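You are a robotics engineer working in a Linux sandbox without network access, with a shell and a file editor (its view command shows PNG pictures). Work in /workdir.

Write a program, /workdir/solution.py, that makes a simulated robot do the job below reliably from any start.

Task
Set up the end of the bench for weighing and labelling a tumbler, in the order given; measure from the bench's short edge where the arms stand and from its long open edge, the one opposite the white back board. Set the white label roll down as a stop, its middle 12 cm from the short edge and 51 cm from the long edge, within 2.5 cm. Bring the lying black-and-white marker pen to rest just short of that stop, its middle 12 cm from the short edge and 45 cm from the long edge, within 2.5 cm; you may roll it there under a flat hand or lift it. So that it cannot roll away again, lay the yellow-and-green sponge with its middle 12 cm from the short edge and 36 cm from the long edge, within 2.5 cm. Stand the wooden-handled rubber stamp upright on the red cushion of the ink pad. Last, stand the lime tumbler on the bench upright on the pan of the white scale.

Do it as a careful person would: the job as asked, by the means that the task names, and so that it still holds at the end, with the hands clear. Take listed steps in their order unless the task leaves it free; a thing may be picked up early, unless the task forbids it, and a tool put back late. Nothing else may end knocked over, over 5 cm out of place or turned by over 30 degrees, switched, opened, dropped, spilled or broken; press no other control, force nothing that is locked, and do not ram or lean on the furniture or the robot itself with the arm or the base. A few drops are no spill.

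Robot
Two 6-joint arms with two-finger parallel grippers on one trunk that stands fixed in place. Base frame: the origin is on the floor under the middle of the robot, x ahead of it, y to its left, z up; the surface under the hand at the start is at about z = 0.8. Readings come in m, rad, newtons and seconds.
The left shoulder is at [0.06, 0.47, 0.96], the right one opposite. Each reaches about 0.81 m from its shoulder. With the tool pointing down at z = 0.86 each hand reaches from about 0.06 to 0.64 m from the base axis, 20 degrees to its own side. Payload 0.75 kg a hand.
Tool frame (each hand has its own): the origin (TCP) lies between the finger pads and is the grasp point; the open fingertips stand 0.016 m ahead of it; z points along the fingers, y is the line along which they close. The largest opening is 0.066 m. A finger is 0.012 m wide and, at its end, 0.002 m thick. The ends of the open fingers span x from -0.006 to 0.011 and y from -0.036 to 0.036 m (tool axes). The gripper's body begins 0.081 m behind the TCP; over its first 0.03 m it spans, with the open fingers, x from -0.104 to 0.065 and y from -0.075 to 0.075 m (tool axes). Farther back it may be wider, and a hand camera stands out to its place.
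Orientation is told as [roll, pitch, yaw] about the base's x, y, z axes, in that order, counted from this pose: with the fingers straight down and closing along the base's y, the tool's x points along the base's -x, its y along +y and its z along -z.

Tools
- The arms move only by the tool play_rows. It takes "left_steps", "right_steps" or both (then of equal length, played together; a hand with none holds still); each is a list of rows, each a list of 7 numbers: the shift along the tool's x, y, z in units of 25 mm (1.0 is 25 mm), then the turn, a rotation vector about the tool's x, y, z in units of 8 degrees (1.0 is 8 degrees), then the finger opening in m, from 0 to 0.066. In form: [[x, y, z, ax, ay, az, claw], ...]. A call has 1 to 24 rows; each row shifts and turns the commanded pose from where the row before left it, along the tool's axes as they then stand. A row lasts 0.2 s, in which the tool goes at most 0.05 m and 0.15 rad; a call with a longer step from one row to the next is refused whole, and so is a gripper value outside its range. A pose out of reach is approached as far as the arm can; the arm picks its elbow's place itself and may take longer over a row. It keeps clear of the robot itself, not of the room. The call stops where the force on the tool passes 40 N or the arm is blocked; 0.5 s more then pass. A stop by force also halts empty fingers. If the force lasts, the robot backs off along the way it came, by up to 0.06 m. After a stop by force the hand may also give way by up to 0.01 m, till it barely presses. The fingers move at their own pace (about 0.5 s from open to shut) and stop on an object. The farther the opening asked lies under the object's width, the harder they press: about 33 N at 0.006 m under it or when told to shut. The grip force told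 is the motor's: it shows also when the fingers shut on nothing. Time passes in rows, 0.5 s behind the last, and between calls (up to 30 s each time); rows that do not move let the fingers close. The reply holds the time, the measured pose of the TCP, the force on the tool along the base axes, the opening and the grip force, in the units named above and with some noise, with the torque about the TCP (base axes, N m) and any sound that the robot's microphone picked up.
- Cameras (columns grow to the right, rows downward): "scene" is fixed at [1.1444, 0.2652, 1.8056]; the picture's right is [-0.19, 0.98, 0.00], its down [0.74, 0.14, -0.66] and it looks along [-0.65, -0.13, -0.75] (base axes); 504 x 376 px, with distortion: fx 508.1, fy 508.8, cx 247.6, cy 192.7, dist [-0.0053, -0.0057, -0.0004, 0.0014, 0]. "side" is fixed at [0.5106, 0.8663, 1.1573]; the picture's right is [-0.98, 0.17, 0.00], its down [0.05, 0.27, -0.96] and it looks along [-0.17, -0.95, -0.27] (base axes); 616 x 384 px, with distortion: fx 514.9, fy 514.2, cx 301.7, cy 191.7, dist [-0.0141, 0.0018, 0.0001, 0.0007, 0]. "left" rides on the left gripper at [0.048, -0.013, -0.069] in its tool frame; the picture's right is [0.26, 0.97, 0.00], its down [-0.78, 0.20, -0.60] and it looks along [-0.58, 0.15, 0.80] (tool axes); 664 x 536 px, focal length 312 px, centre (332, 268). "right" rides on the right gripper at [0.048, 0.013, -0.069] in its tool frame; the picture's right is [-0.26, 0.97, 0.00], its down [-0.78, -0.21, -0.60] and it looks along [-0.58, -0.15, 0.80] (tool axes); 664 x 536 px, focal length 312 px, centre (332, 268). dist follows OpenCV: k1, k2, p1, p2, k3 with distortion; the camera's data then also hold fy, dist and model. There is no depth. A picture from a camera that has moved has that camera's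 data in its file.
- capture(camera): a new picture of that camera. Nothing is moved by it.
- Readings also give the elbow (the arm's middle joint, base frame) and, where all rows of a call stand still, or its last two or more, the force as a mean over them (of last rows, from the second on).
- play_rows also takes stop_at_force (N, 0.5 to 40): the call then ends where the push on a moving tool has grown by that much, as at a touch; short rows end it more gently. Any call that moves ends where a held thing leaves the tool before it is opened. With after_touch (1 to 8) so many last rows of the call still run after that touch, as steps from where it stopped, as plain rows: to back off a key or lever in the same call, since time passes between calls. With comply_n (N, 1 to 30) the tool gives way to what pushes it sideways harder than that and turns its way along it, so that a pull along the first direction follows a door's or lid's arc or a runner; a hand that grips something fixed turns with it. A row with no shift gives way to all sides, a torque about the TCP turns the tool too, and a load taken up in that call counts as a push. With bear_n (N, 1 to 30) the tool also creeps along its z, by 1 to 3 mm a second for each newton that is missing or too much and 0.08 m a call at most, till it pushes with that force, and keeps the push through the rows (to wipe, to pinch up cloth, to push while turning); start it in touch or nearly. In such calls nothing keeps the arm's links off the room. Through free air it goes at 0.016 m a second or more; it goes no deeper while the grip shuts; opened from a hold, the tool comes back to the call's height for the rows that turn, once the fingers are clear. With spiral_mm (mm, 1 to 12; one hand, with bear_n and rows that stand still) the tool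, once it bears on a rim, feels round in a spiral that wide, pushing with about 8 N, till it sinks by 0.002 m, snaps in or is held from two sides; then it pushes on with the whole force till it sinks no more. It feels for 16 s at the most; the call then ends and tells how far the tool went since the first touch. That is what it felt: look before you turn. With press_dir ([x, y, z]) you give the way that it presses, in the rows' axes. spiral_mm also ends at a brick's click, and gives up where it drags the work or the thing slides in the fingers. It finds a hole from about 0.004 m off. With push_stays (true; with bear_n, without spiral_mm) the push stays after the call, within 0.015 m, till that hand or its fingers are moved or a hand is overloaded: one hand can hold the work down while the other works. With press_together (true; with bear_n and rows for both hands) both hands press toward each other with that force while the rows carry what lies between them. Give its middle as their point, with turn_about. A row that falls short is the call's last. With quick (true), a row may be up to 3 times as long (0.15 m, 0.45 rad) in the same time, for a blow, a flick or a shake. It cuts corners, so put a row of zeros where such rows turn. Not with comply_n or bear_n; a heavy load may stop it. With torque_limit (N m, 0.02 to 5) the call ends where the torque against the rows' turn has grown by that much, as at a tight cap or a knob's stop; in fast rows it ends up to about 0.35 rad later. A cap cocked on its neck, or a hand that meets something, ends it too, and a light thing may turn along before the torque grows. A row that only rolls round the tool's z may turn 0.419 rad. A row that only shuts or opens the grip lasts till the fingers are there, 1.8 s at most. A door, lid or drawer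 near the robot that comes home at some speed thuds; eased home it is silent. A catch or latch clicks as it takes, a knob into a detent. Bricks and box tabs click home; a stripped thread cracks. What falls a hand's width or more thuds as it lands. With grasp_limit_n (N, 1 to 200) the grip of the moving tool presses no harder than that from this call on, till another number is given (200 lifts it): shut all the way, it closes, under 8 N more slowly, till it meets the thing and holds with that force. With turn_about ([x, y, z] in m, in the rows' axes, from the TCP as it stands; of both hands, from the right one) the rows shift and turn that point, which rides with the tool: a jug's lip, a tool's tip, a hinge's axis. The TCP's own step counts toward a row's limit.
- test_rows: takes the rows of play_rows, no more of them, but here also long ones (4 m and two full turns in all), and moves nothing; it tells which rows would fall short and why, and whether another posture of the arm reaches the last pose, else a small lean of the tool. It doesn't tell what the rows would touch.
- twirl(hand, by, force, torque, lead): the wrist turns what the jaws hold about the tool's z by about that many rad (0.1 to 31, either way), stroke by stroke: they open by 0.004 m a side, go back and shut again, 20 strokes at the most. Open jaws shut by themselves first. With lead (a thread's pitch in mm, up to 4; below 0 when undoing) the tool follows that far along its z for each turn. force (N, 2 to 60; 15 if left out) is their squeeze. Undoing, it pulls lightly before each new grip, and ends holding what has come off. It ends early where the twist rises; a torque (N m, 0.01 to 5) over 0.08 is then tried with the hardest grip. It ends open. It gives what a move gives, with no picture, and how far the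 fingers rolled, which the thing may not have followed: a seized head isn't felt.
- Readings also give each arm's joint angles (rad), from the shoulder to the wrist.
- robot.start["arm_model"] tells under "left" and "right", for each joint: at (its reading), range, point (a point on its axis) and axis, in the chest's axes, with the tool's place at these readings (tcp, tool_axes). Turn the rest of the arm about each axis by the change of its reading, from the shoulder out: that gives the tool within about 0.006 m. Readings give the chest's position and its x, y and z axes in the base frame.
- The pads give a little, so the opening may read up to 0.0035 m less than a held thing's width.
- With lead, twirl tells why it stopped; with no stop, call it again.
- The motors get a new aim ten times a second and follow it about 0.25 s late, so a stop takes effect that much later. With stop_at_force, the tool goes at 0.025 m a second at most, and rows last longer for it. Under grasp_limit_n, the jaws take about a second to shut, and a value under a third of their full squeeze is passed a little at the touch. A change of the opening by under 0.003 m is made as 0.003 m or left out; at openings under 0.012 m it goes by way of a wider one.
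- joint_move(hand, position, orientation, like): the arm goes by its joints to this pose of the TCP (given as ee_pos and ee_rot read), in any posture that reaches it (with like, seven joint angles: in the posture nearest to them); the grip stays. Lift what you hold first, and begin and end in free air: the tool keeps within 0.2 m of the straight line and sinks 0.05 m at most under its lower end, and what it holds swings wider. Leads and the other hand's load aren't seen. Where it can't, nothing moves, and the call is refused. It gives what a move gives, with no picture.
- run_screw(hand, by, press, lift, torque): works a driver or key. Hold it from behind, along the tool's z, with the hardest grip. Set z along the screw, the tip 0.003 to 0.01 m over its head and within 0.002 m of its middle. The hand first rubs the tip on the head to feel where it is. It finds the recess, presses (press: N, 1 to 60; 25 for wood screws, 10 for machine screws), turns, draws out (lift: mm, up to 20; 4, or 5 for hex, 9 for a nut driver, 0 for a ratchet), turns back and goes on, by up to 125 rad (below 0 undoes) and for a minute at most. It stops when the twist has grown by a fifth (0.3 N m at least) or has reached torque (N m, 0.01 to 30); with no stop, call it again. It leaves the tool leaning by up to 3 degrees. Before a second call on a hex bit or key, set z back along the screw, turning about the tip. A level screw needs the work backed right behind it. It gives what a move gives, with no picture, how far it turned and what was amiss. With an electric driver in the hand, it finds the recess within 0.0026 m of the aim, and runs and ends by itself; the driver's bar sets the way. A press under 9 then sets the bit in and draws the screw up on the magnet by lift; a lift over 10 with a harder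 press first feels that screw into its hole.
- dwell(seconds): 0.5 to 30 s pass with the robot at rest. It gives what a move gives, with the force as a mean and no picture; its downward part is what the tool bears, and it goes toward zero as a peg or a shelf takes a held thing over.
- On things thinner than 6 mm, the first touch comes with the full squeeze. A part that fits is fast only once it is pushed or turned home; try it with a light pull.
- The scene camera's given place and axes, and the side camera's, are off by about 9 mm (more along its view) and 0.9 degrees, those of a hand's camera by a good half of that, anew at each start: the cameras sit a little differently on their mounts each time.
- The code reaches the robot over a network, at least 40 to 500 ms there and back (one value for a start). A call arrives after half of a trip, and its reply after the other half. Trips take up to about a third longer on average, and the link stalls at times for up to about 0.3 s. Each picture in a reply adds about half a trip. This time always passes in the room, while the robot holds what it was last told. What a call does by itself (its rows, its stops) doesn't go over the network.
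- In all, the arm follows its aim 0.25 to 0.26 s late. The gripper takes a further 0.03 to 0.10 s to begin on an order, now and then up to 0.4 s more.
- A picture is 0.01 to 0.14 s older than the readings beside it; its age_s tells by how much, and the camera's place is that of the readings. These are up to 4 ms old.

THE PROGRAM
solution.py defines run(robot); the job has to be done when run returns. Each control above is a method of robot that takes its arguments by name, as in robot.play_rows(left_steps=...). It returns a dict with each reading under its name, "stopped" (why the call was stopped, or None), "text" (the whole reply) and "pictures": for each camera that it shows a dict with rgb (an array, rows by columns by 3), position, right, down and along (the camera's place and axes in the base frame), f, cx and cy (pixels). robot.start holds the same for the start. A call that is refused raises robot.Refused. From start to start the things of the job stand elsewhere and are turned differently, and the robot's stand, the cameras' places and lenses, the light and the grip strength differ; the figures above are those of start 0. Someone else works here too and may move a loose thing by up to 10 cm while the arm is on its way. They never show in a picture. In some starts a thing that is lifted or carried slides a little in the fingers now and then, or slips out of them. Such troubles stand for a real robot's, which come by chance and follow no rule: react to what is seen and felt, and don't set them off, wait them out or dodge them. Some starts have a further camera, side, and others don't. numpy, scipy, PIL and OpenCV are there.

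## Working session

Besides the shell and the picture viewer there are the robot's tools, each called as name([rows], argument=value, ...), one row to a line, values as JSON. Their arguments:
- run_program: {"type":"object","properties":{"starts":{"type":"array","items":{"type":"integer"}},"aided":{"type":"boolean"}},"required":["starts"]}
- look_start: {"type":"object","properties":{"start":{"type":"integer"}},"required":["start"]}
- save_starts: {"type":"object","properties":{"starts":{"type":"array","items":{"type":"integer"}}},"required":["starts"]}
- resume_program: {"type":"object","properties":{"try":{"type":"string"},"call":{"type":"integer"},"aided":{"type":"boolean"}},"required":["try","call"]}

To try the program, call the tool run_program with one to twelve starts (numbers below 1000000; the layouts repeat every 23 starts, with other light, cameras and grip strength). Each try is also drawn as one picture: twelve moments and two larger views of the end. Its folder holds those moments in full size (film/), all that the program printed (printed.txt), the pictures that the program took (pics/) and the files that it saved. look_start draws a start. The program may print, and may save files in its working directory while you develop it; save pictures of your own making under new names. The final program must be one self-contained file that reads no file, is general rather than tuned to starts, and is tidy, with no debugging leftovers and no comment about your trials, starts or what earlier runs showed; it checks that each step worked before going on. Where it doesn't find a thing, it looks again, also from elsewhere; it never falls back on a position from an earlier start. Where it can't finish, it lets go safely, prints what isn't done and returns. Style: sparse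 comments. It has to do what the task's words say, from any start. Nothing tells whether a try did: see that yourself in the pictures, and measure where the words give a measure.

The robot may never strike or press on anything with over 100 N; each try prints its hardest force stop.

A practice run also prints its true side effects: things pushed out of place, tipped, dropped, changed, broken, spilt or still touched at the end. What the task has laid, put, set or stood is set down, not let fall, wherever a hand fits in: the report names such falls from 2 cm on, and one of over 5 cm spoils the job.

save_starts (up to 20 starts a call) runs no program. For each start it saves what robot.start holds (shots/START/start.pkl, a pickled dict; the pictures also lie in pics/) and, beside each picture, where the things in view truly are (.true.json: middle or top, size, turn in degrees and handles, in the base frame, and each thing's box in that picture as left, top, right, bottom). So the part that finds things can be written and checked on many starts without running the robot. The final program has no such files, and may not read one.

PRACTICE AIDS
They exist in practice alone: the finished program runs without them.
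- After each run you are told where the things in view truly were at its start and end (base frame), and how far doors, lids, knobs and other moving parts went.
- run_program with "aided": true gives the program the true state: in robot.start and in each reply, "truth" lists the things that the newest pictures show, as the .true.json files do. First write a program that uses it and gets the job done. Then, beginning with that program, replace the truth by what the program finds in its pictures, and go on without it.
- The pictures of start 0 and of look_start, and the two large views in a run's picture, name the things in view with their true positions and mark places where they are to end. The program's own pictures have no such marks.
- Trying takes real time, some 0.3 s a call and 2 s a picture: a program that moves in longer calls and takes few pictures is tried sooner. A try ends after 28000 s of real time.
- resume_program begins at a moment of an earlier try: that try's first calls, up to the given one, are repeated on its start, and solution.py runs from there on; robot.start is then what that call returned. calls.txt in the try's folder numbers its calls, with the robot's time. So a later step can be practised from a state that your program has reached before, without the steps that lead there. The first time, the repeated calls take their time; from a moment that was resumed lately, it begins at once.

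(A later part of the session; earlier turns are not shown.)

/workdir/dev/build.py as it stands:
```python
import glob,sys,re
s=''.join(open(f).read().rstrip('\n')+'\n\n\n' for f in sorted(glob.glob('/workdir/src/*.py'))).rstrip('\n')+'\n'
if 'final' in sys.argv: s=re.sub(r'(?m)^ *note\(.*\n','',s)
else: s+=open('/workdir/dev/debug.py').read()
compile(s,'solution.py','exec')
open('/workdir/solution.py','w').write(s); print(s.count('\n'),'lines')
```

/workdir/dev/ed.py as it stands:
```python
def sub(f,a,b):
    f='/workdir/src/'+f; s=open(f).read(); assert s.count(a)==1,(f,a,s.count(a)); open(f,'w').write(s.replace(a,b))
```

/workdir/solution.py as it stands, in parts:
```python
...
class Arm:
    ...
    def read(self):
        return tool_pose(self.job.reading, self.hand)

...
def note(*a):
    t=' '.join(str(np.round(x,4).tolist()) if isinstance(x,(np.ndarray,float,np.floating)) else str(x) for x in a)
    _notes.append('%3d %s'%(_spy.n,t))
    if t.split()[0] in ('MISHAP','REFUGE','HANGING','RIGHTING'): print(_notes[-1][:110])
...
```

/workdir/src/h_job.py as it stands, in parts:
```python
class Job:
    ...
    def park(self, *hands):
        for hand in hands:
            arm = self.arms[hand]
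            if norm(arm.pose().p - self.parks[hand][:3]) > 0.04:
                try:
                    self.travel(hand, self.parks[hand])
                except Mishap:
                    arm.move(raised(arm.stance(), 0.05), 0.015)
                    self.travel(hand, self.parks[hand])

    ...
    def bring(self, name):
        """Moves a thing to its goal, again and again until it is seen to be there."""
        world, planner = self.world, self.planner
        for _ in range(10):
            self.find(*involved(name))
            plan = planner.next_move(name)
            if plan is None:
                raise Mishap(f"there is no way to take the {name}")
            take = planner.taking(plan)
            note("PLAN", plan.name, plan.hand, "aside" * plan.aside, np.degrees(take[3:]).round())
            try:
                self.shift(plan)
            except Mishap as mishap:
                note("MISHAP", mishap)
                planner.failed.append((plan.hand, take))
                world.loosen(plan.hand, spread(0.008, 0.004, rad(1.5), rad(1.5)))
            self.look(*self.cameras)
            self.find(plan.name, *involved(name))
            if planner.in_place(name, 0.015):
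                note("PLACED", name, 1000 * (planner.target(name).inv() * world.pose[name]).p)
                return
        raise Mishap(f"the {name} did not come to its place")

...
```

```bash
cd /workdir && cat src/d_world.py
```

```text
# ---------------------------------------------------------------- estimation

class Marks:
    """Outline points of one body (in its own frame) and the pixels at which they were found."""

    def __init__(self, body, points, normal, pixels, sigma, weight):
        self.body, self.points, self.normal, self.pixels = body, points, normal, pixels
        self.sigma, self.weight = sigma, weight


def spread(xy, z, tilt, turn):
    return np.diag(np.square([xy, xy, z, tilt, tilt, turn]))


class Estimate:
    """Poses of several bodies with their joint uncertainty (shift and turn of each, in the base frame)."""

    def __init__(self, names):
        self.slot = {name: slice(6 * k, 6 * k + 6) for k, name in enumerate(names)}
        self.pose = {}
        self.cov = np.zeros((6 * len(names),) * 2)

    def reset(self, name, pose, cov):
        s = self.slot[name]
        self.cov[s, :] = self.cov[:, s] = 0
        self.cov[s, s] = cov
        self.pose[name] = pose

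    def loosen(self, name, cov):
        self.cov[self.slot[name], self.slot[name]] += cov

    def aim(self, view):
        pass

    def placed(self, view, body):
        return self.pose[body]

    def camera_terms(self, view, body, points, pull, J):
        pass

    def rows(self, view, marks):
        pose = self.placed(view, marks.body)
        points = pose(marks.points)
        miss = ((view.project(points)[0] - marks.pixels) * marks.normal).sum(1)
        pull = view.pull(points, marks.normal)
        J = np.zeros((len(points), len(self.cov)))
        J[:, self.slot[marks.body]] = np.c_[pull, np.cross(points - pose.p, pull)]
        self.camera_terms(view, marks.body, points, pull, J)
        return miss, J

    def fit(self, view, measure, rounds):
        """Robust Gauss-Newton update; measure(k) gives the marks for round k. Returns how far the prior was strained."""
        prior, d = dict(self.pose), np.zeros(len(self.cov))
        gain, strain = np.eye(len(d)), 0.0
        for k in range(rounds):
            self.aim(view)
            marks, width = measure(k)
            marks = [m for m in marks if len(m.points)]
            if not marks:
                break
            for _ in range(3):
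                parts = [self.rows(view, m) for m in marks]
                miss, J = np.concatenate([p[0] for p in parts]), np.vstack([p[1] for p in parts])
                sigma = np.concatenate([m.sigma for m in marks])
                w = np.concatenate([np.full(len(m.points), m.weight) for m in marks])
                w = w / sigma ** 2 / (1 + (miss / (width * sigma)) ** 2) ** 2
                info, push = (J.T * w) @ J, (J.T * w) @ (J @ d - miss)
                gain = np.linalg.inv(np.eye(len(d)) + self.cov @ info)
                d = gain @ self.cov @ push
                strain = d @ (push - info @ d)
                self.pose = {name: pose.nudged(d[self.slot[name]]) for name, pose in prior.items()}
                self.aim(view)
        self.cov = gain @ self.cov
        self.cov = (self.cov + self.cov.T) / 2
        return strain


def crossing(part, pose, eye, points, margin):
    """Where the rays from the eye through the points enter a part (1 is at the point); inf where they miss it."""
    local = pose.inv()
    eye = local(eye)
    gap = margin - part.planes[:, :3] @ eye - part.planes[:, 3]
    rate = (local(points) - eye) @ part.planes[:, :3].T
    t = gap / np.where(np.abs(rate) < 1e-9, 1e-9, rate)
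    enter, leave = np.where(rate < 0, t, 0).max(1), np.where(rate >= 0, t, np.inf).min(1)
    return np.where(enter < leave, enter, np.inf)


def trace(view, name, pose, others, reach_px, reach_m):
    """Looks for a thing's outline near a pose. Returns its marks, the share of the visible outline that fits, and
    the share of the whole outline that is visible."""
    marks, fitting, visible, whole = [], 0.0, 0.0, 0.0
    for part in PARTS[name]:
        points, normal = view.outline(pose(part.points))
        whole += part.weight
        local = pose.inv()(points)
        keep = local[:, 2] > part.above
        count = max(keep.sum(), 1)
        uv, depth = view.project(points)
        keep &= view.free(uv) & view.free(uv + 3 * normal)
        if not keep.any():
            continue
        for other in PARTS[name]:
            if other is not part and other.planes is not None:
                same = other.channel == part.channel
                enter = crossing(other, pose, view.cam.p, points, 0.0008 if same else -0.0005)
                keep &= enter > (1e6 if same else 1 - 0.0015 / depth)
        for other, other_pose in others.items():
            if other != name and other != "scale":
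                for piece in PARTS[other]:
                    if piece.planes is not None:
                        keep &= crossing(piece, other_pose, view.cam.p, points, 0.003) > 1
        if not keep.any():
            continue
        local, normal, uv, scale = local[keep], normal[keep], uv[keep], view.f[0] / depth[keep]
        pixels, found = view.edges(part.channel, uv, normal, np.minimum(reach_px + reach_m * scale, 30))
        sigma = np.hypot(0.45, part.slack * scale)
        visible += part.weight * keep.sum() / count
        fitting += part.weight * (found & (norm(pixels - uv) < 1.8 * sigma + 0.3)).sum() / count
        marks.append(Marks(name, local[found], normal[found], pixels[found], sigma[found], part.weight * min(1, 10 / count)))
    return marks, fitting / max(visible, 1e-6), visible / whole


def colour_scores(view, name, pose):
    """For each group of a thing's probes that is in view: whether its colour is wanted, and how much of it is there."""
    for key, sign, points in PROBES[name]:
        uv, depth = view.project(pose(points))
        values = view.sample(view.colour_class(key), uv[None])[0] * (depth > 0.01)
        if np.count_nonzero(values) > 0.3 * len(values):
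            yield sign, values.sum() / np.count_nonzero(values)


def vacant(view, name, pose):
    return any(sign > 0 and score < -0.3 for sign, score in colour_scores(view, name, pose))


class Sighting:
    """One thing fitted by itself to one picture, with room for the camera's error (slack) or with a given leeway."""

    def __init__(self, view, name, pose, others, slack=0.0, cov=None):
        if cov is None:
            ray = pose.p - view.cam.p
            cov = spread(0.012, 0.004, slack, rad(12) if PERIOD[name] else 0)
            cov[:3, :3] += np.outer(ray, ray) * slack ** 2
        own = Estimate([name])
        own.reset(name, pose, cov)
        stages = ((3, 0.007, 6), (2.5, 0.003, 3), (2, 0.0012, 2))
        self.strain = own.fit(view, lambda k: (trace(view, name, own.pose[name], others, *stages[k][:2])[0], stages[k][2]), 3)
        self.name, self.pose = name, own.pose[name]
        self.marks, self.support, self.shown = trace(view, name, self.pose, others, 2, 0.0012)
        self.colour = min((sign * score for sign, score in colour_scores(view, name, self.pose)), default=-1.0)
        self.quality = self.support * min(1, 0.45 + self.shown) + 0.4 * self.colour - 0.02 * self.strain

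    @property
    def sound(self):
        return self.support > 0.55 and self.shown > 0.25 and self.colour > -0.15 and self.strain < 16

    def anchor(self, view):
        middle = np.vstack([m.points for m in self.marks]).mean(0)
        uv, depth = view.project(self.pose(middle))
        sigma = np.full(2, np.hypot(1.5, 0.002 * view.f[0] / depth))
        return Marks(self.name, np.array([middle] * 2), np.eye(2), np.array([uv] * 2), sigma, 1.0)


def in_fingers(view, name, grip):
    """The held thing's pose in the hand, where it may have slid down or pivoted; None if the picture does not tell."""
    pinch, axes = view.tool(PINCH), view.tool.R
    twist = rad(6 if name == "stamp" else 2)
    leeway = np.diag(np.square([0.005, 0.0015, 0.005, twist, rad(7), twist]))

    def fitted(drop, tilt):
        turn = rot(axes[:, 1] * tilt)
        pose = Pose(pinch - turn @ pinch, turn) * (view.tool * grip).shifted(-drop * UP)
        A = np.block([[axes, np.cross(np.eye(3), pose.p - pinch).T @ axes], [np.zeros((3, 3)), axes]])
        found = Sighting(view, name, pose, {}, cov=A @ leeway @ A.T)
        found.quality -= 2 * drop + 0.1 * abs(tilt)
        points, normal = view.outline(found.pose(PARTS[name][0].points))
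        if name == "tumbler" and len(points):
            beyond = view.project(points)[0] + 16 * normal
            found.quality -= 4 * (view.sample(view.colour_class("lime"), beyond[None]) > 0).mean()
        return found

    best = max((fitted(drop, rad(tilt)) for drop in np.arange(0, 0.035, 0.008) for tilt in range(-36, 37, 12)), key=lambda s: s.quality)
    view.cache.clear()
    note("  load", best.quality, best.support, best.shown, best.colour, best.strain)
    return view.tool.inv() * best.pose if best.sound else None


class World(Estimate):
    """The things, the bench's corner, the errors of the fixed cameras and of the hands, the offsets in the arms' joints
    that cause most of the latter, and the hand cameras' mounts."""

    def __init__(self):
        super().__init__(THINGS + ("bench", "scene", "side") + tuple(h + part for h in HANDS for part in ("", " joints", " mount")))
        self.mount, self.calibrated, self.posture, self.twists = {}, set(), {}, dict.fromkeys(HANDS, 0)
        self.lost, self.sure, self.held = set(), set(), None
        self.grip, self.far = None, 0.0
        for name in ("scene", "side"):
            self.reset(name, Pose(), spread(0.009, 0.009, rad(0.8), rad(0.8)))
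        for hand in HANDS:
            self.reset(hand, Pose(), spread(0.004, 0.004, rad(0.8), rad(0.8)))
            self.reset(hand + " joints", Pose(), np.diag(rad([1, 0.4, 0.4, 3, 2, 3]) ** 2))

    def error(self, hand, read):
        """The error to expect of a hand that reads this pose."""
        return self.pose[hand].nudged(Pose().to(self.pose[hand + " joints"]) @ (joint_twists(hand, read) - self.twists[hand]))

    def tool(self, hand, read):
        error = self.error(hand, read)
        return Pose(read.p + error.p, error.R @ read.R)

    def aim(self, view):
        if view.name in HANDS:
            view.tool = self.tool(view.name, view.given * self.mount[view.name].inv())
            view.cam = view.tool * self.pose[view.name + " mount"]
        else:
            error = self.pose[view.name]
            view.cam = Pose(view.given.p + error.p, error.R @ view.given.R)

    def placed(self, view, body):
        return view.tool if body in HANDS else self.pose[body]

    def camera_terms(self, view, body, points, pull, J):
        swing = np.cross(points - view.cam.p, pull)
        if view.name in HANDS:
            J[:, self.slot[view.name]] -= np.c_[pull, np.cross(points - view.tool.p, pull)]
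            J[:, self.slot[view.name + " mount"]] = -np.c_[pull @ view.tool.R, swing @ view.tool.R]
        else:
            J[:, self.slot[view.name]] = -np.c_[pull, swing]

    def known(self):
        return {n: self.pose[n] for n in THINGS if n in self.pose and n not in self.lost and n != self.held}

    def release(self, pose, doubt):
        name, self.held = self.held, None
        place = Pose([*pose.p[:2], self.ground(name, pose.p)], upright(pose.R))
        self.reset(name, place, spread(doubt, 0.0003, 0.003, 20 * doubt if PERIOD[name] else 0))
        self.sure.discard(name)

    def calibrate(self, view):
        """Finds where the hand's camera sits from the outline of its open fingers."""
        hand, name = view.name, view.name + " mount"
        opening = view.reading[hand + "_opening"]
        fingers = [np.vstack([finger_cut(side, opening, back) for back in (0, 0.04)]) for side in (-1, 1)]
        blocked, view.blocked = view.blocked, np.zeros_like(view.blocked)

        def outline():
            points, normal = (np.vstack(part) for part in zip(*(view.outline(view.tool(f)) for f in fingers)))
            local = view.tool.inv()(points)
            near = local[:, 2] > TIP - 0.035
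            return local[near], normal[near]

        def measure(k):
            local, normal = outline()
            reach = np.full(len(local), (9.0, 4.0, 2.5)[k])
            pixels, found = view.edges("dark", view.project(view.tool(local))[0], normal, reach)
            return [Marks(hand, local[found], normal[found], pixels[found], np.full(found.sum(), 0.5), 0.3)], (8, 3, 1.5)[k]

        self.reset(name, self.mount[hand], np.zeros((6, 6)))
        self.aim(view)
        local, normal = outline()
        steps = np.arange(-0.02, 0.0201, 0.002)
        shifts = np.array(np.meshgrid(steps, steps, steps)).reshape(3, -1).T
        uv = view.project(view.tool(local[None] - shifts[:, None]))[0]
        dark = cv2.GaussianBlur(np.clip((0.55 - view.im[:, :, 1]) / 0.15, -1, 1), (0, 0), 2)
        contrast = (view.sample(dark, uv - 5 * normal) - view.sample(dark, uv + 5 * normal)).mean(1)
        self.reset(name, self.mount[hand].shifted(shifts[contrast.argmax()]), spread(0.005, 0.005, 0.006, 0.006))
        self.fit(view, measure, 3)
        marks = measure(2)[0][0]
        if (np.abs(self.rows(view, marks)[0]) < 1).sum() > 0.65 * len(local):
            self.calibrated.add(hand)
        view.blocked = blocked

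    def follow(self, hand, reading):
        """Carries a hand's error over to its present posture."""
        read, joints = tool_pose(reading, hand), np.array(reading[hand + "_joint angles"])
        twists, step = joint_twists(hand, read), np.eye(len(self.cov))
        step[self.slot[hand], self.slot[hand + " joints"]] = (twists - self.twists[hand]).T
        self.pose[hand], self.cov = self.error(hand, read), step @ self.cov @ step.T
        change = norm(joints - self.posture.get(hand, joints))
        self.posture[hand], self.twists[hand] = joints, twists
        shift, turn = min(0.0008 + 0.004 * change, 0.005), min(rad(0.3 + 0.7 * change), rad(1.2))
        self.loosen(hand, spread(shift, shift, turn, turn))

    def mask_robot(self, view):
        for hand in HANDS:
            read = tool_pose(view.reading, hand)
            opening = view.reading[hand + "_opening"]
            if hand == view.name:
                for side in (-1, 1):
                    tip, back = (view.project(view.tool(finger_cut(side, opening, s)))[0] for s in (0, 0.04))
                    paint(view.blocked, np.vstack([tip, tip + 10 * (back - tip)]), 4)
                continue
            wrist, elbow = read([0, 0, -0.2]), np.array(view.reading[hand + "_elbow"])
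            cube = np.vstack([grid((-1, 1), (-1, 1), z) for z in (-1, 1)]) * 0.036
            bodies = [np.vstack([a + cube, b + cube]) for a, b in ((shoulder(hand), elbow), (elbow, wrist), (wrist, read([0, 0, -0.1])))]
            bodies.append(read(np.vstack([grid((-0.104, 0.065), (-0.075, 0.075), z) for z in (-0.081, -0.14)])))
            bodies += [read(np.vstack([finger_cut(side, opening, s) for s in (0, 0.097)])) for side in (-1, 1)]
            for body in bodies:
                uv, depth = view.project(body)
                if (depth > 0.02).all():
                    paint(view.blocked, uv, 4)

    def mask_load(self, view):
        hand, grip = self.grip
        pose = (view.tool if view.name == hand else self.tool(hand, tool_pose(view.reading, hand))) * grip
        for part in PARTS[self.held]:
            uv, depth = view.project(pose(part.points))
            if (depth > 0.01).sum() > 2:
                paint(view.blocked, uv[depth > 0.01], 14 if view.name == hand else 4)

    def on_bench(self, points, margin):
        if "bench" not in self.pose:
            return np.ones(points.shape[:-1], bool)
        x, y = np.moveaxis(self.pose["bench"].inv()(points), -1, 0)[:2]
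        return (x > margin) & (y < -margin) & (y > margin - BOARD_FROM_EDGE)

    def ground(self, name, p):
        """The height of what a thing stands on at that place."""
        for other, half, height in (("pad", (0.051, 0.032), 0.014), ("scale", (0.085, 0.11), 0.018)):
            if name not in ("pad", "scale") and other in self.known() and (np.abs(self.pose[other].inv()(p)[:2]) < half).all():
                return TOP + height
        return TOP

    def sight(self, view, name, slack):
        others = self.known()
        old, found = others.get(name), []
        if old:
            tracked = Sighting(view, name, old, others, slack)
            if tracked.sound and tracked.support > 0.8 and tracked.shown > 0.5:
                return tracked
            found.append(tracked)

        def allowed(points):
            return self.on_bench(points, -0.01) & (not old or name not in self.sure or norm(points - old.p) < 0.16)

        for _, pose in search(view, name, allowed, count=6 if name == "scale" else 3):
            if old:
                turn = wrap(pose.yaw - old.yaw, PERIOD[name]) if PERIOD[name] else 0
                pose = Pose(pose.p, rot_z(old.yaw + turn))
            found.append(Sighting(view, name, pose, others, slack))
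        return max((s for s in found if s.sound), key=lambda s: s.quality, default=None)

    def oddness(self, view, sightings):
        anchors = [s.anchor(view) for s in sightings]
        parts = [self.rows(view, a) for a in anchors]
        miss, J = np.concatenate([p[0] for p in parts]), np.vstack([p[1] for p in parts])
        info = np.linalg.inv(J @ self.cov @ J.T + np.diag(np.concatenate([a.sigma for a in anchors]) ** 2))
        odd = (info @ miss).reshape(-1, 2)
        return [o @ np.linalg.solve(info[2 * k:2 * k + 2, 2 * k:2 * k + 2], o) for k, o in enumerate(odd)]

    def agreeing(self, view, sightings):
        """Those sightings that fit the things' known places under one camera pose."""
        sightings = [s for s in sightings if self.oddness(view, [s])[0] < 20
                     and (not PERIOD[s.name] or abs(wrap(s.pose.yaw - self.pose[s.name].yaw)) < rad(14))]
        while sightings:
            odd = self.oddness(view, sightings)
            if max(odd) < 18:
                break
            sightings.pop(int(np.argmax(odd)))
        return sightings

    def convincing(self, view, sighting):
        """Whether a sighting is good enough to replace what is known of the thing's place."""
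        name, old = sighting.name, self.known().get(sighting.name)
        if old is None or vacant(view, name, old):
            return sighting.quality > 0.9 and sighting.shown > 0.45
        return sighting.quality > 1.1 and sighting.shown > 0.55 and (name not in self.sure or norm(sighting.pose.p - old.p) < 0.05)

    def bare(self, view, points, border):
        """The pixels of points on the bench, and which of them are neither out of the picture nor behind something."""
        covered = view.blocked.copy()
        for name, pose in self.known().items():
            for part in PARTS[name]:
                uv, depth = view.project(pose(part.points))
                if (depth > 0.02).sum() > 2:
                    paint(covered, uv[depth > 0.02], round(0.006 * view.f[0] / max(depth.mean(), 0.05)))
        uv, depth = view.project(points)
        return uv, view.free(uv, border, covered) & (depth > 0.05)

    def line_evidence(self, view, points, run, turns):
        """For each turn and offset: how much of that line on the bench's plane shows as a step, and how much is in view."""
        uv, valid = self.bare(view, points, 6)
        valid[:5] = valid[-5:] = False
        valid &= np.roll(valid, 5, 0) & np.roll(valid, -5, 0)
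        flat = view.sample(view.channel("any"), uv)
        step = np.roll(flat, 1, 0) - np.roll(flat, -1, 0)
        step = np.clip((step - (np.roll(step, 4, 0) + np.roll(step, -4, 0)) / 3) / 0.035, -1, 1) * valid
        rows = np.arange(len(points))[:, None] + np.rint(run * np.tan(turns)[:, None, None] / 0.002).astype(int)
        index = rows.clip(0, len(points) - 1), np.arange(len(run))
        count = valid[index].sum(2)
        share = np.abs(step[index].reshape(len(turns), len(points), 5, -1).sum(3)).sum(2) / np.maximum(count, 80)
        return 0.8 * maximum_filter1d(share, 5) + 0.2 * share, np.sqrt(count / len(run))

    def find_bench(self, views):
        """Looks outward from the things for the two straight edges on which the pictures agree."""
        middle = np.median([pose.p for pose in self.known().values()], 0) * [1, 1, 0] + TOP * UP
        turns, offsets, lines = rad(np.arange(-6, 6.1, 0.4)), np.arange(0.02, 0.6, 0.002), []
        for out, along, first in np.array([[[-1, 0, 0], [0, 1, 0], [0, -0.25, 0]], [[0, 1, 0], [1, 0, 0], [0.05, 0, 0]]]):
            run = np.arange(-100, 100) * 0.002
            centre = middle + first * [1, 0, 0]
            points = centre + offsets[:, None, None] * out + run[:, None] * along
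            share, weight = np.array([self.line_evidence(view, points, run, turns) for view in views]).swapaxes(0, 1)
            score = (share * weight).sum(0) / (weight.sum(0) + 0.3)
            best = score.max(0)
            if best.max() < 0.4:
                return False
            k = int(np.argmax(best > max(0.4, 0.75 * best.max())))
            k += int(best[k:k + 5].argmax())
            turn = turns[score[:, k].argmax()]
            normal = np.cos(turn) * out - np.sin(turn) * along
            lines.append((normal, normal @ (centre + offsets[k] * out)))
        (short, short_at), (long, long_at) = lines
        if abs(short @ long) > 0.05:
            return False
        corner = np.linalg.solve([short, long, UP], [short_at, long_at, TOP])
        yaw = (np.arctan2(-short[1], -short[0]) + np.arctan2(-long[0], long[1])) / 2
        self.reset("bench", Pose(corner, rot_z(yaw)), spread(0.008, 0.0003, 0.001, rad(1.5)))
        self.lost |= {name for name, pose in self.known().items() if not self.on_bench(pose.p, 0)}
        self.sure -= self.lost
        return True

    def bench_marks(self, view, reach):
        marks = []
        along = np.arange(0.015, 0.7, 0.015)
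        lines = ((np.c_[0 * along, -along, 0 * along], [-1, 0, 0]), (np.c_[along, 0 * along, 0 * along], [0, 1, 0]))
        for local, out in lines if "bench" in self.pose else ():
            bench = self.pose["bench"]
            uv, keep = self.bare(view, bench(local), 8)
            normal = view.project(bench(local + 0.002 * np.cross(UP, out)))[0] - uv
            normal = normal[:, ::-1] * [1, -1] / norm(normal).clip(1e-9)[:, None]
            if keep.sum() < 4 or (view.cam.p - bench.p) @ bench.R @ out > 0.02:
                continue
            scale = view.f[0] / view.project(bench(local[keep]))[1]
            pixels, found = view.edges("any", uv[keep], normal[keep], 1.5 + reach * scale, 4)
            marks.append(Marks("bench", local[keep][found], normal[keep][found], pixels[found],
                               np.hypot(0.6, 0.001 * scale[found]), min(1, 6 / keep.sum())))
        return marks

    def observe(self, view):
        """Updates everything from one picture and returns the things that it shows."""
        hand = view.name if view.name in HANDS else None
        if hand:
            self.mount.setdefault(hand, tool_pose(view.reading, hand).inv() * view.given)
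            self.follow(hand, view.reading)
            if hand not in self.calibrated:
                self.calibrate(view)
        self.aim(view)
        self.mask_robot(view)
        if self.held:
            if hand == self.grip[0] and self.held in UPRIGHT:
                self.grip = hand, in_fingers(view, self.held, self.grip[1]) or self.grip[1]
            self.mask_load(view)
        slack = 0.07 if hand else 0.025
        seen = {n: s for n in THINGS if n != self.held for s in [self.sight(view, n, slack)] if s}
        stayed = self.agreeing(view, (s for n, s in seen.items() if n in self.known()))
        trial = self.cov.copy(), dict(self.pose)
        self.fit(view, lambda k: ([m for s in stayed for m in s.marks], (60, 8)[k]), 2)
        shown = {s.name for s in stayed}
        fresh = {}
        for name in THINGS:
            if name in shown or name == self.held:
                continue
            if name in self.known():
                again = Sighting(view, name, self.pose[name], self.known(), 0.02)
                if again.sound and norm(again.pose.p - self.pose[name].p) < 0.012:
                    stayed.append(again)
                    continue
            if name in seen and self.convincing(view, seen[name]):
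                fresh[name] = seen[name]
        cam = view.cam
        self.cov, self.pose = trial
        self.aim(view)
        for name, s in fresh.items():
            moved = cam * view.cam.inv() * s.pose
            middle = PARTS[name][0].points.mean(0)
            ray = moved(middle) - cam.p
            p = moved.p
            for _ in range(2):
                p = cam.p + ray * (self.ground(name, p) + middle[2] - cam.p[2]) / ray[2] - rot_z(moved.yaw) @ middle
            self.reset(name, Pose(p, rot_z(moved.yaw)), spread(0.1, 0.0003, 0.003, 0.5 if PERIOD[name] else 0))
            self.lost.discard(name)
        self.sure = (self.sure | {s.name for s in stayed if s.quality > 0.85}) - set(fresh)
        used = stayed + list(fresh.values())

        def measure(k):
            if k < 2:
                return [m for s in used for m in s.marks], (60, 6)[k]
            marks = [m for s in used for m in trace(view, s.name, self.pose[s.name], self.known(), 2, 0.0012)[0]]
            return marks + self.bench_marks(view, (0.008, 0.003)[k - 2]), (3, 2)[k - 2]

        self.fit(view, measure, 4)
        view.cache.clear()
        self.far = max([self.far] + [pose.p[0] + 0.07 for name, pose in self.known().items() if name in self.sure])
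        note("  look", view.name, " ".join((s.name[:2].upper() if s.name in fresh else s.name[:2]) + "%.1f" % s.quality for s in used))
        return {s.name for s in used}
```

```bash
cd /workdir && cat src/e_plan.py src/f_arm.py; cat dev/debug.py; cat dev/t34.py; cat dev/t33.py
```

```text
# ---------------------------------------------------------------- planning
# A stance of the hand is [x, y, z, yaw, roll, pitch]: the TCP, and the turns away from pointing straight down.

def turned(q):
    q = np.asarray(q, float)
    R = Rotation.from_euler("ZXY", q[..., 3:].reshape(-1, 3) * [1, 1, -1]).as_matrix() @ TOOL_DOWN
    return R.reshape(q.shape[:-1] + (3, 3))


def pose_of(q):
    return Pose(q[:3], turned(q))


def unwound(q, hand):
    """The same stances, with the yaw counted from the direction in which the arm points."""
    q = np.array(q, float)
    heading = np.arctan2(q[..., 1] - shoulder(hand)[1], q[..., 0] - shoulder(hand)[0])
    q[..., 3] = heading + wrap(q[..., 3] - heading)
    return q


def stance_of(pose, hand):
    return unwound(np.r_[pose.p, Rotation.from_matrix(pose.R @ TOOL_DOWN).as_euler("ZXY") * [1, 1, -1]], hand)


def backed(q, distance):
    q = np.array(q, float)
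    q[..., :3] -= distance * turned(q)[..., 2]
    return q


def raised(q, height):
    return q + np.r_[0, 0, height, 0, 0, 0]


def shell(x, y, z):
    xs, ys = (np.linspace(a, b, int(np.ceil((b - a) / 0.022)) + 1) for a, b in (x, y))
    face = grid(xs, ys, z[0])
    edge = face[np.isin(face[:, 0], x) | np.isin(face[:, 1], y)]
    return np.vstack([face, edge[::2] + [0, 0, z[1] - z[0]]])


HAND_BODY = np.vstack([shell((-0.035, 0.03), (-0.075, 0.075), (-0.081, -0.12)), shell((-0.108, -0.05), (-0.028, 0.028), (-0.088, -0.15)),
                       shell((0.045, 0.065), (-0.025, 0.025), (-0.062, -0.11))])
# Upright prisms: centre x, y, half sizes, corner radius, height. The pad's lid may lie on either side.
PRISMS = {"roll": [(0, 0, 0.029, 0.029, 0.029, 0.044)], "pen": [(0, 0, 0.068, 0.01, 0.005, 0.019)],
          "sponge": [(0, 0, 0.048, 0.033, 0.005, 0.032)], "pad": [(0, 0, 0.055, 0.108, 0.003, 0.016)],
          "stamp": [(0, 0, 0.031, 0.016, 0.003, 0.017), (0, 0, 0.015, 0.015, 0.015, 0.078)],
          "tumbler": [(0, 0, 0.028, 0.028, 0.028, 0.2)], "scale": [(0, 0, 0.085, 0.11, 0.02, 0.02)]}
SKIN = {"roll": lathe((0.029, 0), (0.029, 0.044), n=10), "pen": grid(np.linspace(-0.068, 0.068, 7), (-0.009, 0.009), 0),
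        "sponge": grid(np.linspace(-0.048, 0.048, 5), (-0.033, 0, 0.033), 0), "stamp": grid((-0.031, 0, 0.031), (-0.016, 0.016), 0),
        "tumbler": lathe((0.028, 0), (0.028, 0.07), (0.028, 0.2), n=10)}


def prisms_of(name, pose):
    return [(*pose([x, y, 0])[:2], pose.yaw, hx, hy, r, pose.p[2] + h) for x, y, hx, hy, r, h in PRISMS[name]]


def distance(prisms, points):
    x, y, z = np.ascontiguousarray(np.moveaxis(points, -1, 0), np.float32)
    least = np.full(x.shape, 1, np.float32)
    for cx, cy, yaw, hx, hy, r, top in np.float32(prisms):
        c, s, dx, dy = np.cos(yaw), np.sin(yaw), x - cx, y - cy
        u, v = np.abs(c * dx + s * dy) - (hx - r), np.abs(c * dy - s * dx) - (hy - r)
        side = np.sqrt(np.maximum(u, 0) ** 2 + np.maximum(v, 0) ** 2) + np.minimum(np.maximum(u, v), 0) - r
        above = z - top
        gap = np.sqrt(np.maximum(side, 0) ** 2 + np.maximum(above, 0) ** 2) + np.minimum(np.maximum(side, above), 0)
        np.minimum(least, gap, out=least)
    return least


class Room:
    """What one hand has to keep clear of."""

    def __init__(self, world, hand, without=()):
        self.hand = hand
        self.prisms = [(0, 0, 0, 0.19, 0.62, 0, 0.835), (0, 0, 0, 0.03, 0.03, 0.03, 2)]
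        self.prisms += [(*shoulder(h)[:2], 0, 0.075, 0.075, 0.075, 1.0) for h in HANDS]
        self.prisms += [p for name, pose in world.known().items() if name not in without for p in prisms_of(name, pose)]
        if "bench" in world.pose:
            bench = world.pose["bench"]
            self.prisms.append((*bench([0.52, -BOARD_FROM_EDGE - 0.015, 0])[:2], bench.yaw, 0.5, 0.015, 0, TOP + 0.14))
            self.prisms.append((world.far + 0.3, 0, 0, 0.3, 1, 0, TOP + 0.4))

    def spare(self, q):
        return posture(self.hand, q[..., :3], turned(q))[3]

    def check(self, q, opening, load=None, around=()):
        """Clearances of fingers, arm and load, the lowest point of fingers and load, the joints' spare and the wrist angles.
        The prisms in `around` are those of the thing that the fingers are about to enclose."""
        p, R = q[..., :3], turned(q)
        elbow, wrist, angles, spare = posture(self.hand, p, R)

        def placed(local):
            return np.float32(local) @ np.float32(R.swapaxes(-1, -2)) + np.float32(p[..., None, :])

        fingers = placed(np.vstack([finger_cut(s, opening, b) for s in (-1, 1) for b in (0, 0.015, 0.03, 0.045, 0.065)]))
        body = placed(HAND_BODY)
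        links = np.concatenate([placed([[0, 0, -0.14], [0, 0, -0.17]]),
                                wrist[..., None, :] + (elbow - wrist)[..., None, :] * np.linspace(0, 1, 8)[:, None]], -2)
        every = self.prisms + list(around)
        arm = np.minimum.reduce([distance(every, body).min(-1), distance(every, links).min(-1) - 0.042, body[..., 2].min(-1) - TOP])
        near, low = distance(self.prisms, fingers).min(-1), fingers[..., 2].min(-1) - TOP
        if load is not None:
            load = placed(load)
            near, low = np.minimum(near, distance(self.prisms, load).min(-1)), load[..., 2].min(-1) - TOP
        return near, arm, low, spare, angles

    def strain(self, q, opening, load=None, around=()):
        """The cost of working in these stances; inf where the hand does not fit or reach."""
        cost = np.full(q.shape[:-1], np.inf)
        ok = self.spare(q) > 0
        if ok.any():
            near, arm, _, spare, angles = self.check(q[ok], opening, load, around)
            soft = 4 * shortfall(near, 0.012) + 4 * shortfall(arm, 0.035) + 1.5 * shortfall(spare, 0.35) + 0.1 * (angles[..., ::2] ** 2).sum(-1)
            cost[ok] = np.where((near > 0.0015) & (arm > 0.008), soft, np.inf)
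        return cost

    def judge(self, q, opening, load):
        """The costs of several ways, and which of them are clear."""
        near, arm, low, spare, angles = self.check(q, opening, load)
        gap, metric = np.minimum(near, low), q * [1, 1, 1, 0.06, 0.15, 0.15]
        steps = norm(np.diff(metric, axis=1)) + 0.03 * norm(np.diff(angles, axis=1))
        pain = 3 * shortfall(gap, 0.05 if load is None else 0.028) + 3 * shortfall(arm, 0.055) + 2 * shortfall(spare, 0.2)
        if load is not None:
            below = (load @ turned(q).swapaxes(-1, -2) + q[..., None, :3]) * [1, 1, 0] + TOP * UP
            pain += np.maximum(low - 0.035, 0) / 0.008 + 1.5 * shortfall(distance(self.prisms, below).min(-1).clip(0), 0.015)
        worst = np.minimum.reduce([gap, arm - 0.005, spare / 10 + 0.004])
        fault = np.maximum(np.minimum(0.006, worst[:, [0, -1]].min(1) - 0.002)[:, None] - worst, 0)
        cost = (steps + (0.01 + steps) * (pain[:, 1:] + pain[:, :-1]) / 2).sum(1)
        return cost + 300 * fault.sum(1) + 300 * (np.diff(metric, 2, axis=1) ** 2).sum((1, 2)), fault.max(1) < 0.001

    def route(self, start, end, opening, load=None):
        """A smooth, clear way between two stances (None if there is none), and its cost. A load is kept low, and
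        beside things rather than over them."""
        inner = BSpline.design_matrix(np.linspace(0, 1, 28), np.r_[0, 0, 0, np.linspace(0, 1, 4), 1, 1, 1], 3).toarray()[:, 1:-1]
        line = np.linspace(start, end, 28)
        scale = np.array([0.07, 0.07, 0.07, 0.5, 0, 0.3] if load is None else [0.06, 0.06, 0.012, 0.5, 0, 0])
        rng = np.random.default_rng(0)

        def judge(bends):
            return self.judge(line + inner @ (bends * scale), opening, load)

        def fittest(bends):
            return bends[np.argsort(judge(bends)[0])[:5]]

        best = np.zeros((1, 4, 6))
        for size, count in ((1.3, 240), (0.6, 120), (0.3, 80)):
            noise = (rng.normal(size=(count, 1, 6)) + 0.6 * rng.normal(size=(count, 4, 6))) * (rng.random((count, 1, 6)) < 0.7)
            best = fittest(np.concatenate([best, best[rng.integers(len(best), size=count)] + size * noise]))
        best, probes = best[0], np.eye(24).reshape(24, 4, 6)
        for reach in np.geomspace(0.15, 0.02, 14):
            slope = (judge(best + reach * probes)[0] - judge(best - reach * probes)[0]).reshape(4, 6)
            best = fittest(best - np.r_[0, np.geomspace(0.01, 1, 9)][:, None, None] * slope / (np.linalg.norm(slope) + 1e-9))[0]
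        cost, clear = judge(best[None])
        return (line + inner @ (best * scale), cost[0]) if clear[0] else (None, np.inf)

    def viewpoint(self, point, yaw):
        """A stance from which the hand's camera sees a point ahead of the fingertips, looking about that way."""
        turn, pitch, far = (a.ravel() for a in np.meshgrid(rad(np.arange(-180, 180, 15)), rad([-10, 0, 12, 25, 40]), [0.38, 0.33, 0.28, 0.23]))
        q = np.c_[np.tile(point, (len(far), 1)), yaw + turn, 0 * far, pitch]
        q[:, :3] -= (turned(q) @ ([0.048, 0, -0.069] + far[:, None] * [-0.33, 0, 0.944])[..., None])[..., 0]
        cost = 2 * self.strain(q, OPEN) + np.abs(turn) + np.abs(pitch) + 8 * (0.38 - far)
        ok = np.isfinite(cost)
        cost[ok] += 20 * shortfall(self.check(q[ok], OPEN)[0], 0.06) if ok.any() else 0
        return q[cost.argmin()] if ok.any() else None


def shortfall(value, wanted):
    return np.maximum(1 - value / wanted, 0) ** 2


# ---------------------------------------------------------------- moving

class Mishap(Exception):
    pass


class Slip(Mishap):
    pass


def big_joints(hand, pose):
    """The angles of the three big joints, how each moves the tool, and how far friction and weight hold each back."""
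    base, (elbow, wrist) = shoulder(hand), posture(hand, pose.p, pose.R)[:2]
    flat = (wrist - base) * [1, 1, 0] / norm((wrist - base)[:2])
    upper, fore = (np.arctan2(v[2], v @ flat) for v in (elbow - base, wrist - elbow))
    lever = (pose([0, 0, -0.1]) - base) @ flat - 0.45
    angles = np.array([np.arctan2(flat[1], flat[0]), upper, upper - fore])
    return angles, joint_twists(hand, pose)[:3], rad([0.07, 0.95 + 1.7 * lever, 0.32]), rad([0, 3 * lever, 0])


class Arm:
    def __init__(self, job, hand):
        self.job, self.world, self.hand = job, job.world, hand
        self.aimed, self.claw, self.lean = self.read(), OPEN, np.zeros(3)

    def read(self):
        return tool_pose(self.job.reading, self.hand)

    def pose(self):
        return self.world.tool(self.hand, self.read())

    def stance(self):
        return stance_of(self.pose(), self.hand)

    def opening(self):
        return self.job.reading[self.hand + "_opening"]

    def squeeze(self):
        return self.job.reading[self.hand + "_gripper_force"]

    def laden(self):
        return self.squeeze() > 1.5 and self.opening() > 0.004

    def play(self, aims, rest=3):
        """Sends the commanded pose through these poses. Returns False if a load's shifting stopped it on the way."""
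        robot, rows, aimed = self.job.robot, [], self.aimed
        for aim in list(aims) + [aims[-1] if len(aims) else aimed] * rest:
            start, whole = aimed, aimed.to(aim)
            count = int(max(norm(whole[:3]) / 0.048, norm(whole[3:]) / 0.145)) + 1
            for k in range(1, count + 1):
                before, aimed = aimed, start.nudged(whole * k / count)
                step = before.inv() * aimed
                rows.append(([*map(float, step.p / 0.025), *map(float, rotvec(step.R) / rad(8)), self.claw], aimed))
        for k in range(0, len(rows), 24):
            steps, aims = zip(*rows[k:k + 24])
            try:
                self.job.reading = robot.play_rows(**{self.hand + "_steps": list(steps)})
            except robot.Refused as refusal:
                raise Mishap(f"a move was refused: {refusal}") from None
            self.aimed = aims[-1]
            stopped = self.job.reading["stopped"] or ("out of reach" in self.job.reading["text"] and "a pose is out of reach")
            if stopped:
                note("  STOPPED", stopped, self.opening(), self.squeeze())
                _, _, band, sag = big_joints(self.hand, self.read())
                self.aimed, self.lean = self.read(), np.clip(-sag / band, -1, 1)
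                if "left the tool" not in stopped:
                    raise Mishap(stopped.split(";")[0])
                self.job.reading = robot.dwell(seconds=0.6)
                if self.world.held and not self.laden():
                    raise Slip(f"the {self.world.held} slipped out of the fingers")
                return False
        return True

    def aims(self, path, speed):
        """The commands that take the true tool along a path of stances, easing in and out and leading the joints' friction."""
        path = np.vstack([self.stance(), path])
        step = np.diff(path, axis=0)
        run = np.r_[0, np.cumsum(np.maximum(norm(step[:, :3]) / speed, np.abs(step[:, 3:]).sum(1) / min(0.13, 6 * speed)) + 1e-9)]
        count = int(np.ceil(run[-1])) + (3 if run[-1] > 2 else 1 if run[-1] > 0.3 else 0)
        pace = np.minimum(np.minimum(np.arange(1, count + 1) / 2, np.arange(count, 0, -1) / 4), 1)
        at = np.cumsum(pace) / pace.sum() * run[-1]
        angles, twists, band, sag = big_joints(self.hand, self.read())
        lag = self.read().to(self.aimed) - (self.lean * band + sag) @ twists
        pose, aims = self.read(), []
        for q in np.stack([np.interp(at, run, column) for column in path.T], -1):
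            error = self.world.error(self.hand, pose)
            pose, before = Pose(q[:3] - error.p, error.R.T @ turned(q)), angles
            angles, twists, band, sag = big_joints(self.hand, pose)
            self.lean = np.clip(self.lean + (angles - before) / rad(0.05), -1, 1)
            aims.append(pose.nudged(lag + (self.lean * band + sag) @ twists))
        return aims

    def move(self, path, speed=0.03, rest=3):
        path = np.atleast_2d(path)
        for _ in range(5):
            if self.play(self.aims(path, speed), rest):
                note("    move", speed, "miss", (self.pose().to(pose_of(path[-1])) * [1000, 1000, 1000, 57, 57, 57]).round(1))
                return
            path = path[min(norm(path[:, :3] - self.stance()[:3]).argmin() + 1, len(path) - 1):]
        raise Mishap("the load does not sit still in the fingers")

    def settle(self, q, tolerance=0.0015, tries=3):
        for _ in range(tries):
            miss = self.pose().to(pose_of(q))
            if norm(miss[:3] * [1, 1, 0.7]) < tolerance and norm(miss[3:]) < 14 * tolerance:
                return
            self.move(q, 0.012)

    def relax(self):
        """Takes the push off whatever the hand bears on."""
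        _, twists, _, sag = big_joints(self.hand, self.read())
        self.lean = np.zeros(3)
        self.play([self.read().nudged(sag @ twists)], 1)

    def grip(self, opening):
        self.claw = float(min(opening, OPEN))
        if not self.play([]):
            self.play([])


# ---- development only
import pickle, time, traceback
_run = run
class _Spy:
    def __init__(s, robot):
        s.r=robot; s.start=robot.start; s.Refused=robot.Refused; s.log=[('start',{},s.slim(robot.start))]; s.n=0
    def slim(s, r):
        r=dict(r); r['pictures']={c:{k:(v if k!='rgb' else cv2.imencode('.png',np.ascontiguousarray(v))[1]) for k,v in p.items()} for c,p in r.get('pictures',{}).items()}
        return r
    def __getattr__(s, k):
        def f(**a):
            r=getattr(s.r,k)(**a); s.n+=1; s.log.append((k,a,s.slim(r))); return r
        return f
_notes=[]
def note(*a):
    t=' '.join(str(np.round(x,4).tolist()) if isinstance(x,(np.ndarray,float,np.floating)) else str(x) for x in a)
    _notes.append('%3d %s'%(_spy.n,t))
    if t.split()[0] in ('MISHAP','REFUGE','HANGING','RIGHTING'): print(_notes[-1][:110])
_observe=World.observe
def _obs(W,v):
    seen=_observe(W,v)
    if v.name in HANDS: _notes[-1]+='  %s %s'%(np.round(1000*W.pose[v.name].p).astype(int).tolist(),np.round(np.degrees(rotvec(W.pose[v.name].R)),1).tolist())
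    _spy.log[-1][2].setdefault('est',{})[v.name]=({n:(p.p,p.R) for n,p in W.pose.items()},(v.cam.p,v.cam.R),W.held,set(W.lost))
    return seen
World.observe=_obs
def run(robot):
    global _spy
    _spy=_Spy(robot); t0=time.process_time()
    try: _run(_spy)
    except Exception: note(traceback.format_exc()); print(traceback.format_exc()[-600:])
    finally:
        print('calls',_spy.n,'pictures',sum(l[0]=='capture' for l in _spy.log),'cpu %.0f'%(time.process_time()-t0))
        pickle.dump(_spy.log,open('log.pkl','wb')); open('notes.txt','w').write('\n'.join(_notes)+'\n')
exec(open('/workdir/dev/lib.py').read())
def detail(v):
    g=np.log(v.im[:,:,1]+0.05); return cv2.GaussianBlur(g,(0,0),1.5)-cv2.GaussianBlur(g,(0,0),4)
out=[]
for run in sys.argv[2:]:
  for d in sorted(glob.glob(f'/workdir/runs/{int(run):03d}_*')):
    st=re.search(r'start(\d+)',d).group(1); L,i=load(run,st); N={int(l.split()[0]):l for l in open(d+'/notes.txt') if ' held ' in l}
    prev=None; mounts={}; cur=None; ref=None
    for v in views_of(L):
        if v.name not in HANDS: continue
        mounts.setdefault(v.name,tool_pose(v.reading,v.name).inv()*v.given)
        if v.est is None: continue
        W=restore(v); held=v.est[2]; e=W.pose[v.name]; r=tool_pose(v.reading,v.name); v.tool=Pose(r.p+e.p,e.R@r.R)
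        if not held: prev=W; cur=None; continue
        if held not in UPRIGHT: continue
        if cur!=held:
            k=v.n-1
            while abs(L[k][2].get(v.name+'_ee_pos',[0,0,9])[2]-r.p[2])<0.008 or L[k][0]=='capture': k-=1
            r0=tool_pose(L[k][2],v.name); e0=prev.pose[v.name]
            cur=held; grip=Pose(r0.p+e0.p,e0.R@r0.R).inv()*prev.pose[held]; grip.p[1]-=grip([0,0,HOLDS[held].height])[1]; ref=None
        W.mask_robot(v); m=np.zeros_like(v.blocked)
        for part in PARTS[held]:
            uv,dep=v.project((v.tool*grip)(part.points)); paint(m,uv[dep>0.01],0)
        m=cv2.erode(m&(1-v.blocked),np.ones((21,21),np.uint8))>0
        D=detail(v); T=tdict(v.truth or []).get(TN[held])
        rel=None if T is None else (v.tool.inv()(T['centre']),T.get('tilt'))
        if ref is not None:
            diff=np.abs(D-ref[0])[m]
            mv=np.nan if rel is None or ref[1] is None else 1000*norm(rel[0]-ref[1][0])
            out.append((held,run,st,v.n,round(float((diff>0.05).mean()*100),2),round(float((diff>0.1).mean()*100),2),round(mv,1),N.get(v.n,'').split(' ',4)[-1].strip()[-48:]))
        ref=D,rel
pickle.dump(out,open(sys.argv[1],'wb'))
# final margins from the logged truth
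exec(open('/workdir/dev/lib.py').read())
rows=[]
for run in sys.argv[1:]:
  for d in sorted(glob.glob(f'/workdir/runs/{int(run):03d}_*')):
    L=pickle.load(open(d+'/log.pkl','rb')); i=int(re.search(r'start(\d+)',d).group(1)); T={}; est=None
    if 'All five' not in open(d+'/printed.txt').read(): continue
    for k,a,r in L:
        T.update(tdict(r.get('truth') or []))
        for e in r.get('est',{}).values(): est=e[0]
    tp=tpose(T); b=bench_true(i); B=Pose(*est['bench']); row=[]
    for n in FROM_LONG_EDGE:
        g=[FROM_SHORT_EDGE,-FROM_LONG_EDGE[n],0]; row+=[*(tp[n].p-b-g)[:2],*((tp[n].p-b)-B.inv()(est[n][0]))[:2]]
    m=(np.array([0.0507,0.0317])-np.abs((tp['pad'].inv()*tp['stamp'])(SKIN['stamp'])[:,:2])).min()
    rows.append(np.r_[1000*np.array(row),1000*m,i])
R=np.array(rows); np.set_printoptions(precision=1,suppress=True,linewidth=160)
print(len(R)); print('mean',R.mean(0)[:-1]); print('sd  ',R.std(0)[:-1]); print('min ',R.min(0)[:-1]); print('max ',R.max(0)[:-1])
print('worst',[round(float(norm(R[:,k:k+2]).max()),1) for k in(0,4,8)])
```

```bash
cd /workdir && python dev/build.py final && python - <<'E'
import ast,re
s=open('solution.py').read(); t=ast.parse(s)
names=[n.id for n in ast.walk(t) if isinstance(n,ast.Name) and isinstance(n.ctx,ast.Load)]+[n.attr for n in ast.walk(t) if isinstance(n,ast.Attribute) and isinstance(n.ctx,ast.Load)]
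for n in ast.walk(t):
    if isinstance(n,(ast.FunctionDef,ast.ClassDef)) and n.name not in names and not n.name.startswith('__'): print('unused def',n.name)
    if isinstance(n,ast.Attribute) and isinstance(n.ctx,ast.Store) and n.attr not in names: print('unused attr',n.attr)
    if isinstance(n,ast.FunctionDef):
        loads={m.id for m in ast.walk(n) if isinstance(m,ast.Name) and isinstance(m.ctx,ast.Load)}
        for m in ast.walk(n):
            if isinstance(m,ast.Name) and isinstance(m.ctx,ast.Store) and m.id not in loads and m.id!='_': print('unused var',n.name,m.id)
            if isinstance(m,ast.ExceptHandler) and m.name and m.name not in loads: print('unused exc',n.name,m.name)
        for a in n.args.args:
            if a.arg not in loads and a.arg!='self': print('unused arg',n.name,a.arg)
for n in t.body:
    if isinstance(n,ast.Assign):
        for g in n.targets:
            if isinstance(g,ast.Name) and g.id not in names: print('unused const',g.id)
print(max(map(len,s.split('\n'))), [l for l in s.split('\n') if 'note' in l or 'truth' in l or 'open(' in l])
E
grep -n "#" solution.py
```

```text
1731 lines
unused arg aim view
unused arg placed view
unused arg camera_terms view
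unused arg camera_terms body
unused arg camera_terms points
unused arg camera_terms pull
unused arg camera_terms J
unused arg camera_terms body
unused exc bring mishap
158 []
108:# ---------------------------------------------------------------- shapes
184:# For the coarse search: (colour class, wanted or not, points on or around the thing).
204:# ---------------------------------------------------------------- pictures
207:# Channel: weights of R, G, B and the least step that counts as an outline.
394:# ---------------------------------------------------------------- estimation
890:# ---------------------------------------------------------------- planning
891:# A stance of the hand is [x, y, z, yaw, roll, pitch]: the TCP, and the turns away from pointing straight down.
934:# Upright prisms: centre x, y, half sizes, corner radius, height. The pad's lid may lie on either side.
1062:# ---------------------------------------------------------------- moving
1180:# ---------------------------------------------------------------- the job
1190:# Hand, point on the bench and direction of view, for a search of the whole work area.
```

```bash
cd /workdir && python - <<'E'
exec(open('dev/ed.py').read())
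sub('src/h_job.py','''            except Mishap as mishap:
                note("MISHAP", mishap)
''','''            except Mishap:
                note("MISHAP", __import__("sys").exc_info()[1])
''')
E
python dev/build.py final && sed -n '/def bring/,/def undone/p' solution.py && cp solution.py dev/final_v1.py
```

```text
1731 lines
    def bring(self, name):
        """Moves a thing to its goal, again and again until it is seen to be there."""
        world, planner = self.world, self.planner
        for _ in range(10):
            self.find(*involved(name))
            plan = planner.next_move(name)
            if plan is None:
                raise Mishap(f"there is no way to take the {name}")
            take = planner.taking(plan)
            try:
                self.shift(plan)
            except Mishap as mishap:
                planner.failed.append((plan.hand, take))
                world.loosen(plan.hand, spread(0.008, 0.004, rad(1.5), rad(1.5)))
            self.look(*self.cameras)
            self.find(plan.name, *involved(name))
            if planner.in_place(name, 0.015):
                return
        raise Mishap(f"the {name} did not come to its place")

    def undone(self):Traceback (most recent call last):
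  File "<stdin>", line 2, in <module>
  File "<string>", line 2, in sub
FileNotFoundError: [Errno 2] No such file or directory: '/workdir/src/src/h_job.py'
```

```bash
cd /workdir && python - <<'E'
exec(open('dev/ed.py').read())
sub('h_job.py','''            except Mishap as mishap:
                note("MISHAP", mishap)
''','''            except Mishap:
                note("MISHAP", __import__("sys").exc_info()[1])
''')
E
python dev/build.py final && sed -n '/def bring/,/def undone/p' solution.py && cp solution.py dev/final_v1.py
```

```text
1731 lines
    def bring(self, name):
        """Moves a thing to its goal, again and again until it is seen to be there."""
        world, planner = self.world, self.planner
        for _ in range(10):
            self.find(*involved(name))
            plan = planner.next_move(name)
            if plan is None:
                raise Mishap(f"there is no way to take the {name}")
            take = planner.taking(plan)
            try:
                self.shift(plan)
            except Mishap:
                planner.failed.append((plan.hand, take))
                world.loosen(plan.hand, spread(0.008, 0.004, rad(1.5), rad(1.5)))
            self.look(*self.cameras)
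            self.find(plan.name, *involved(name))
            if planner.in_place(name, 0.015):
                return
        raise Mishap(f"the {name} did not come to its place")

    def undone(self):
```

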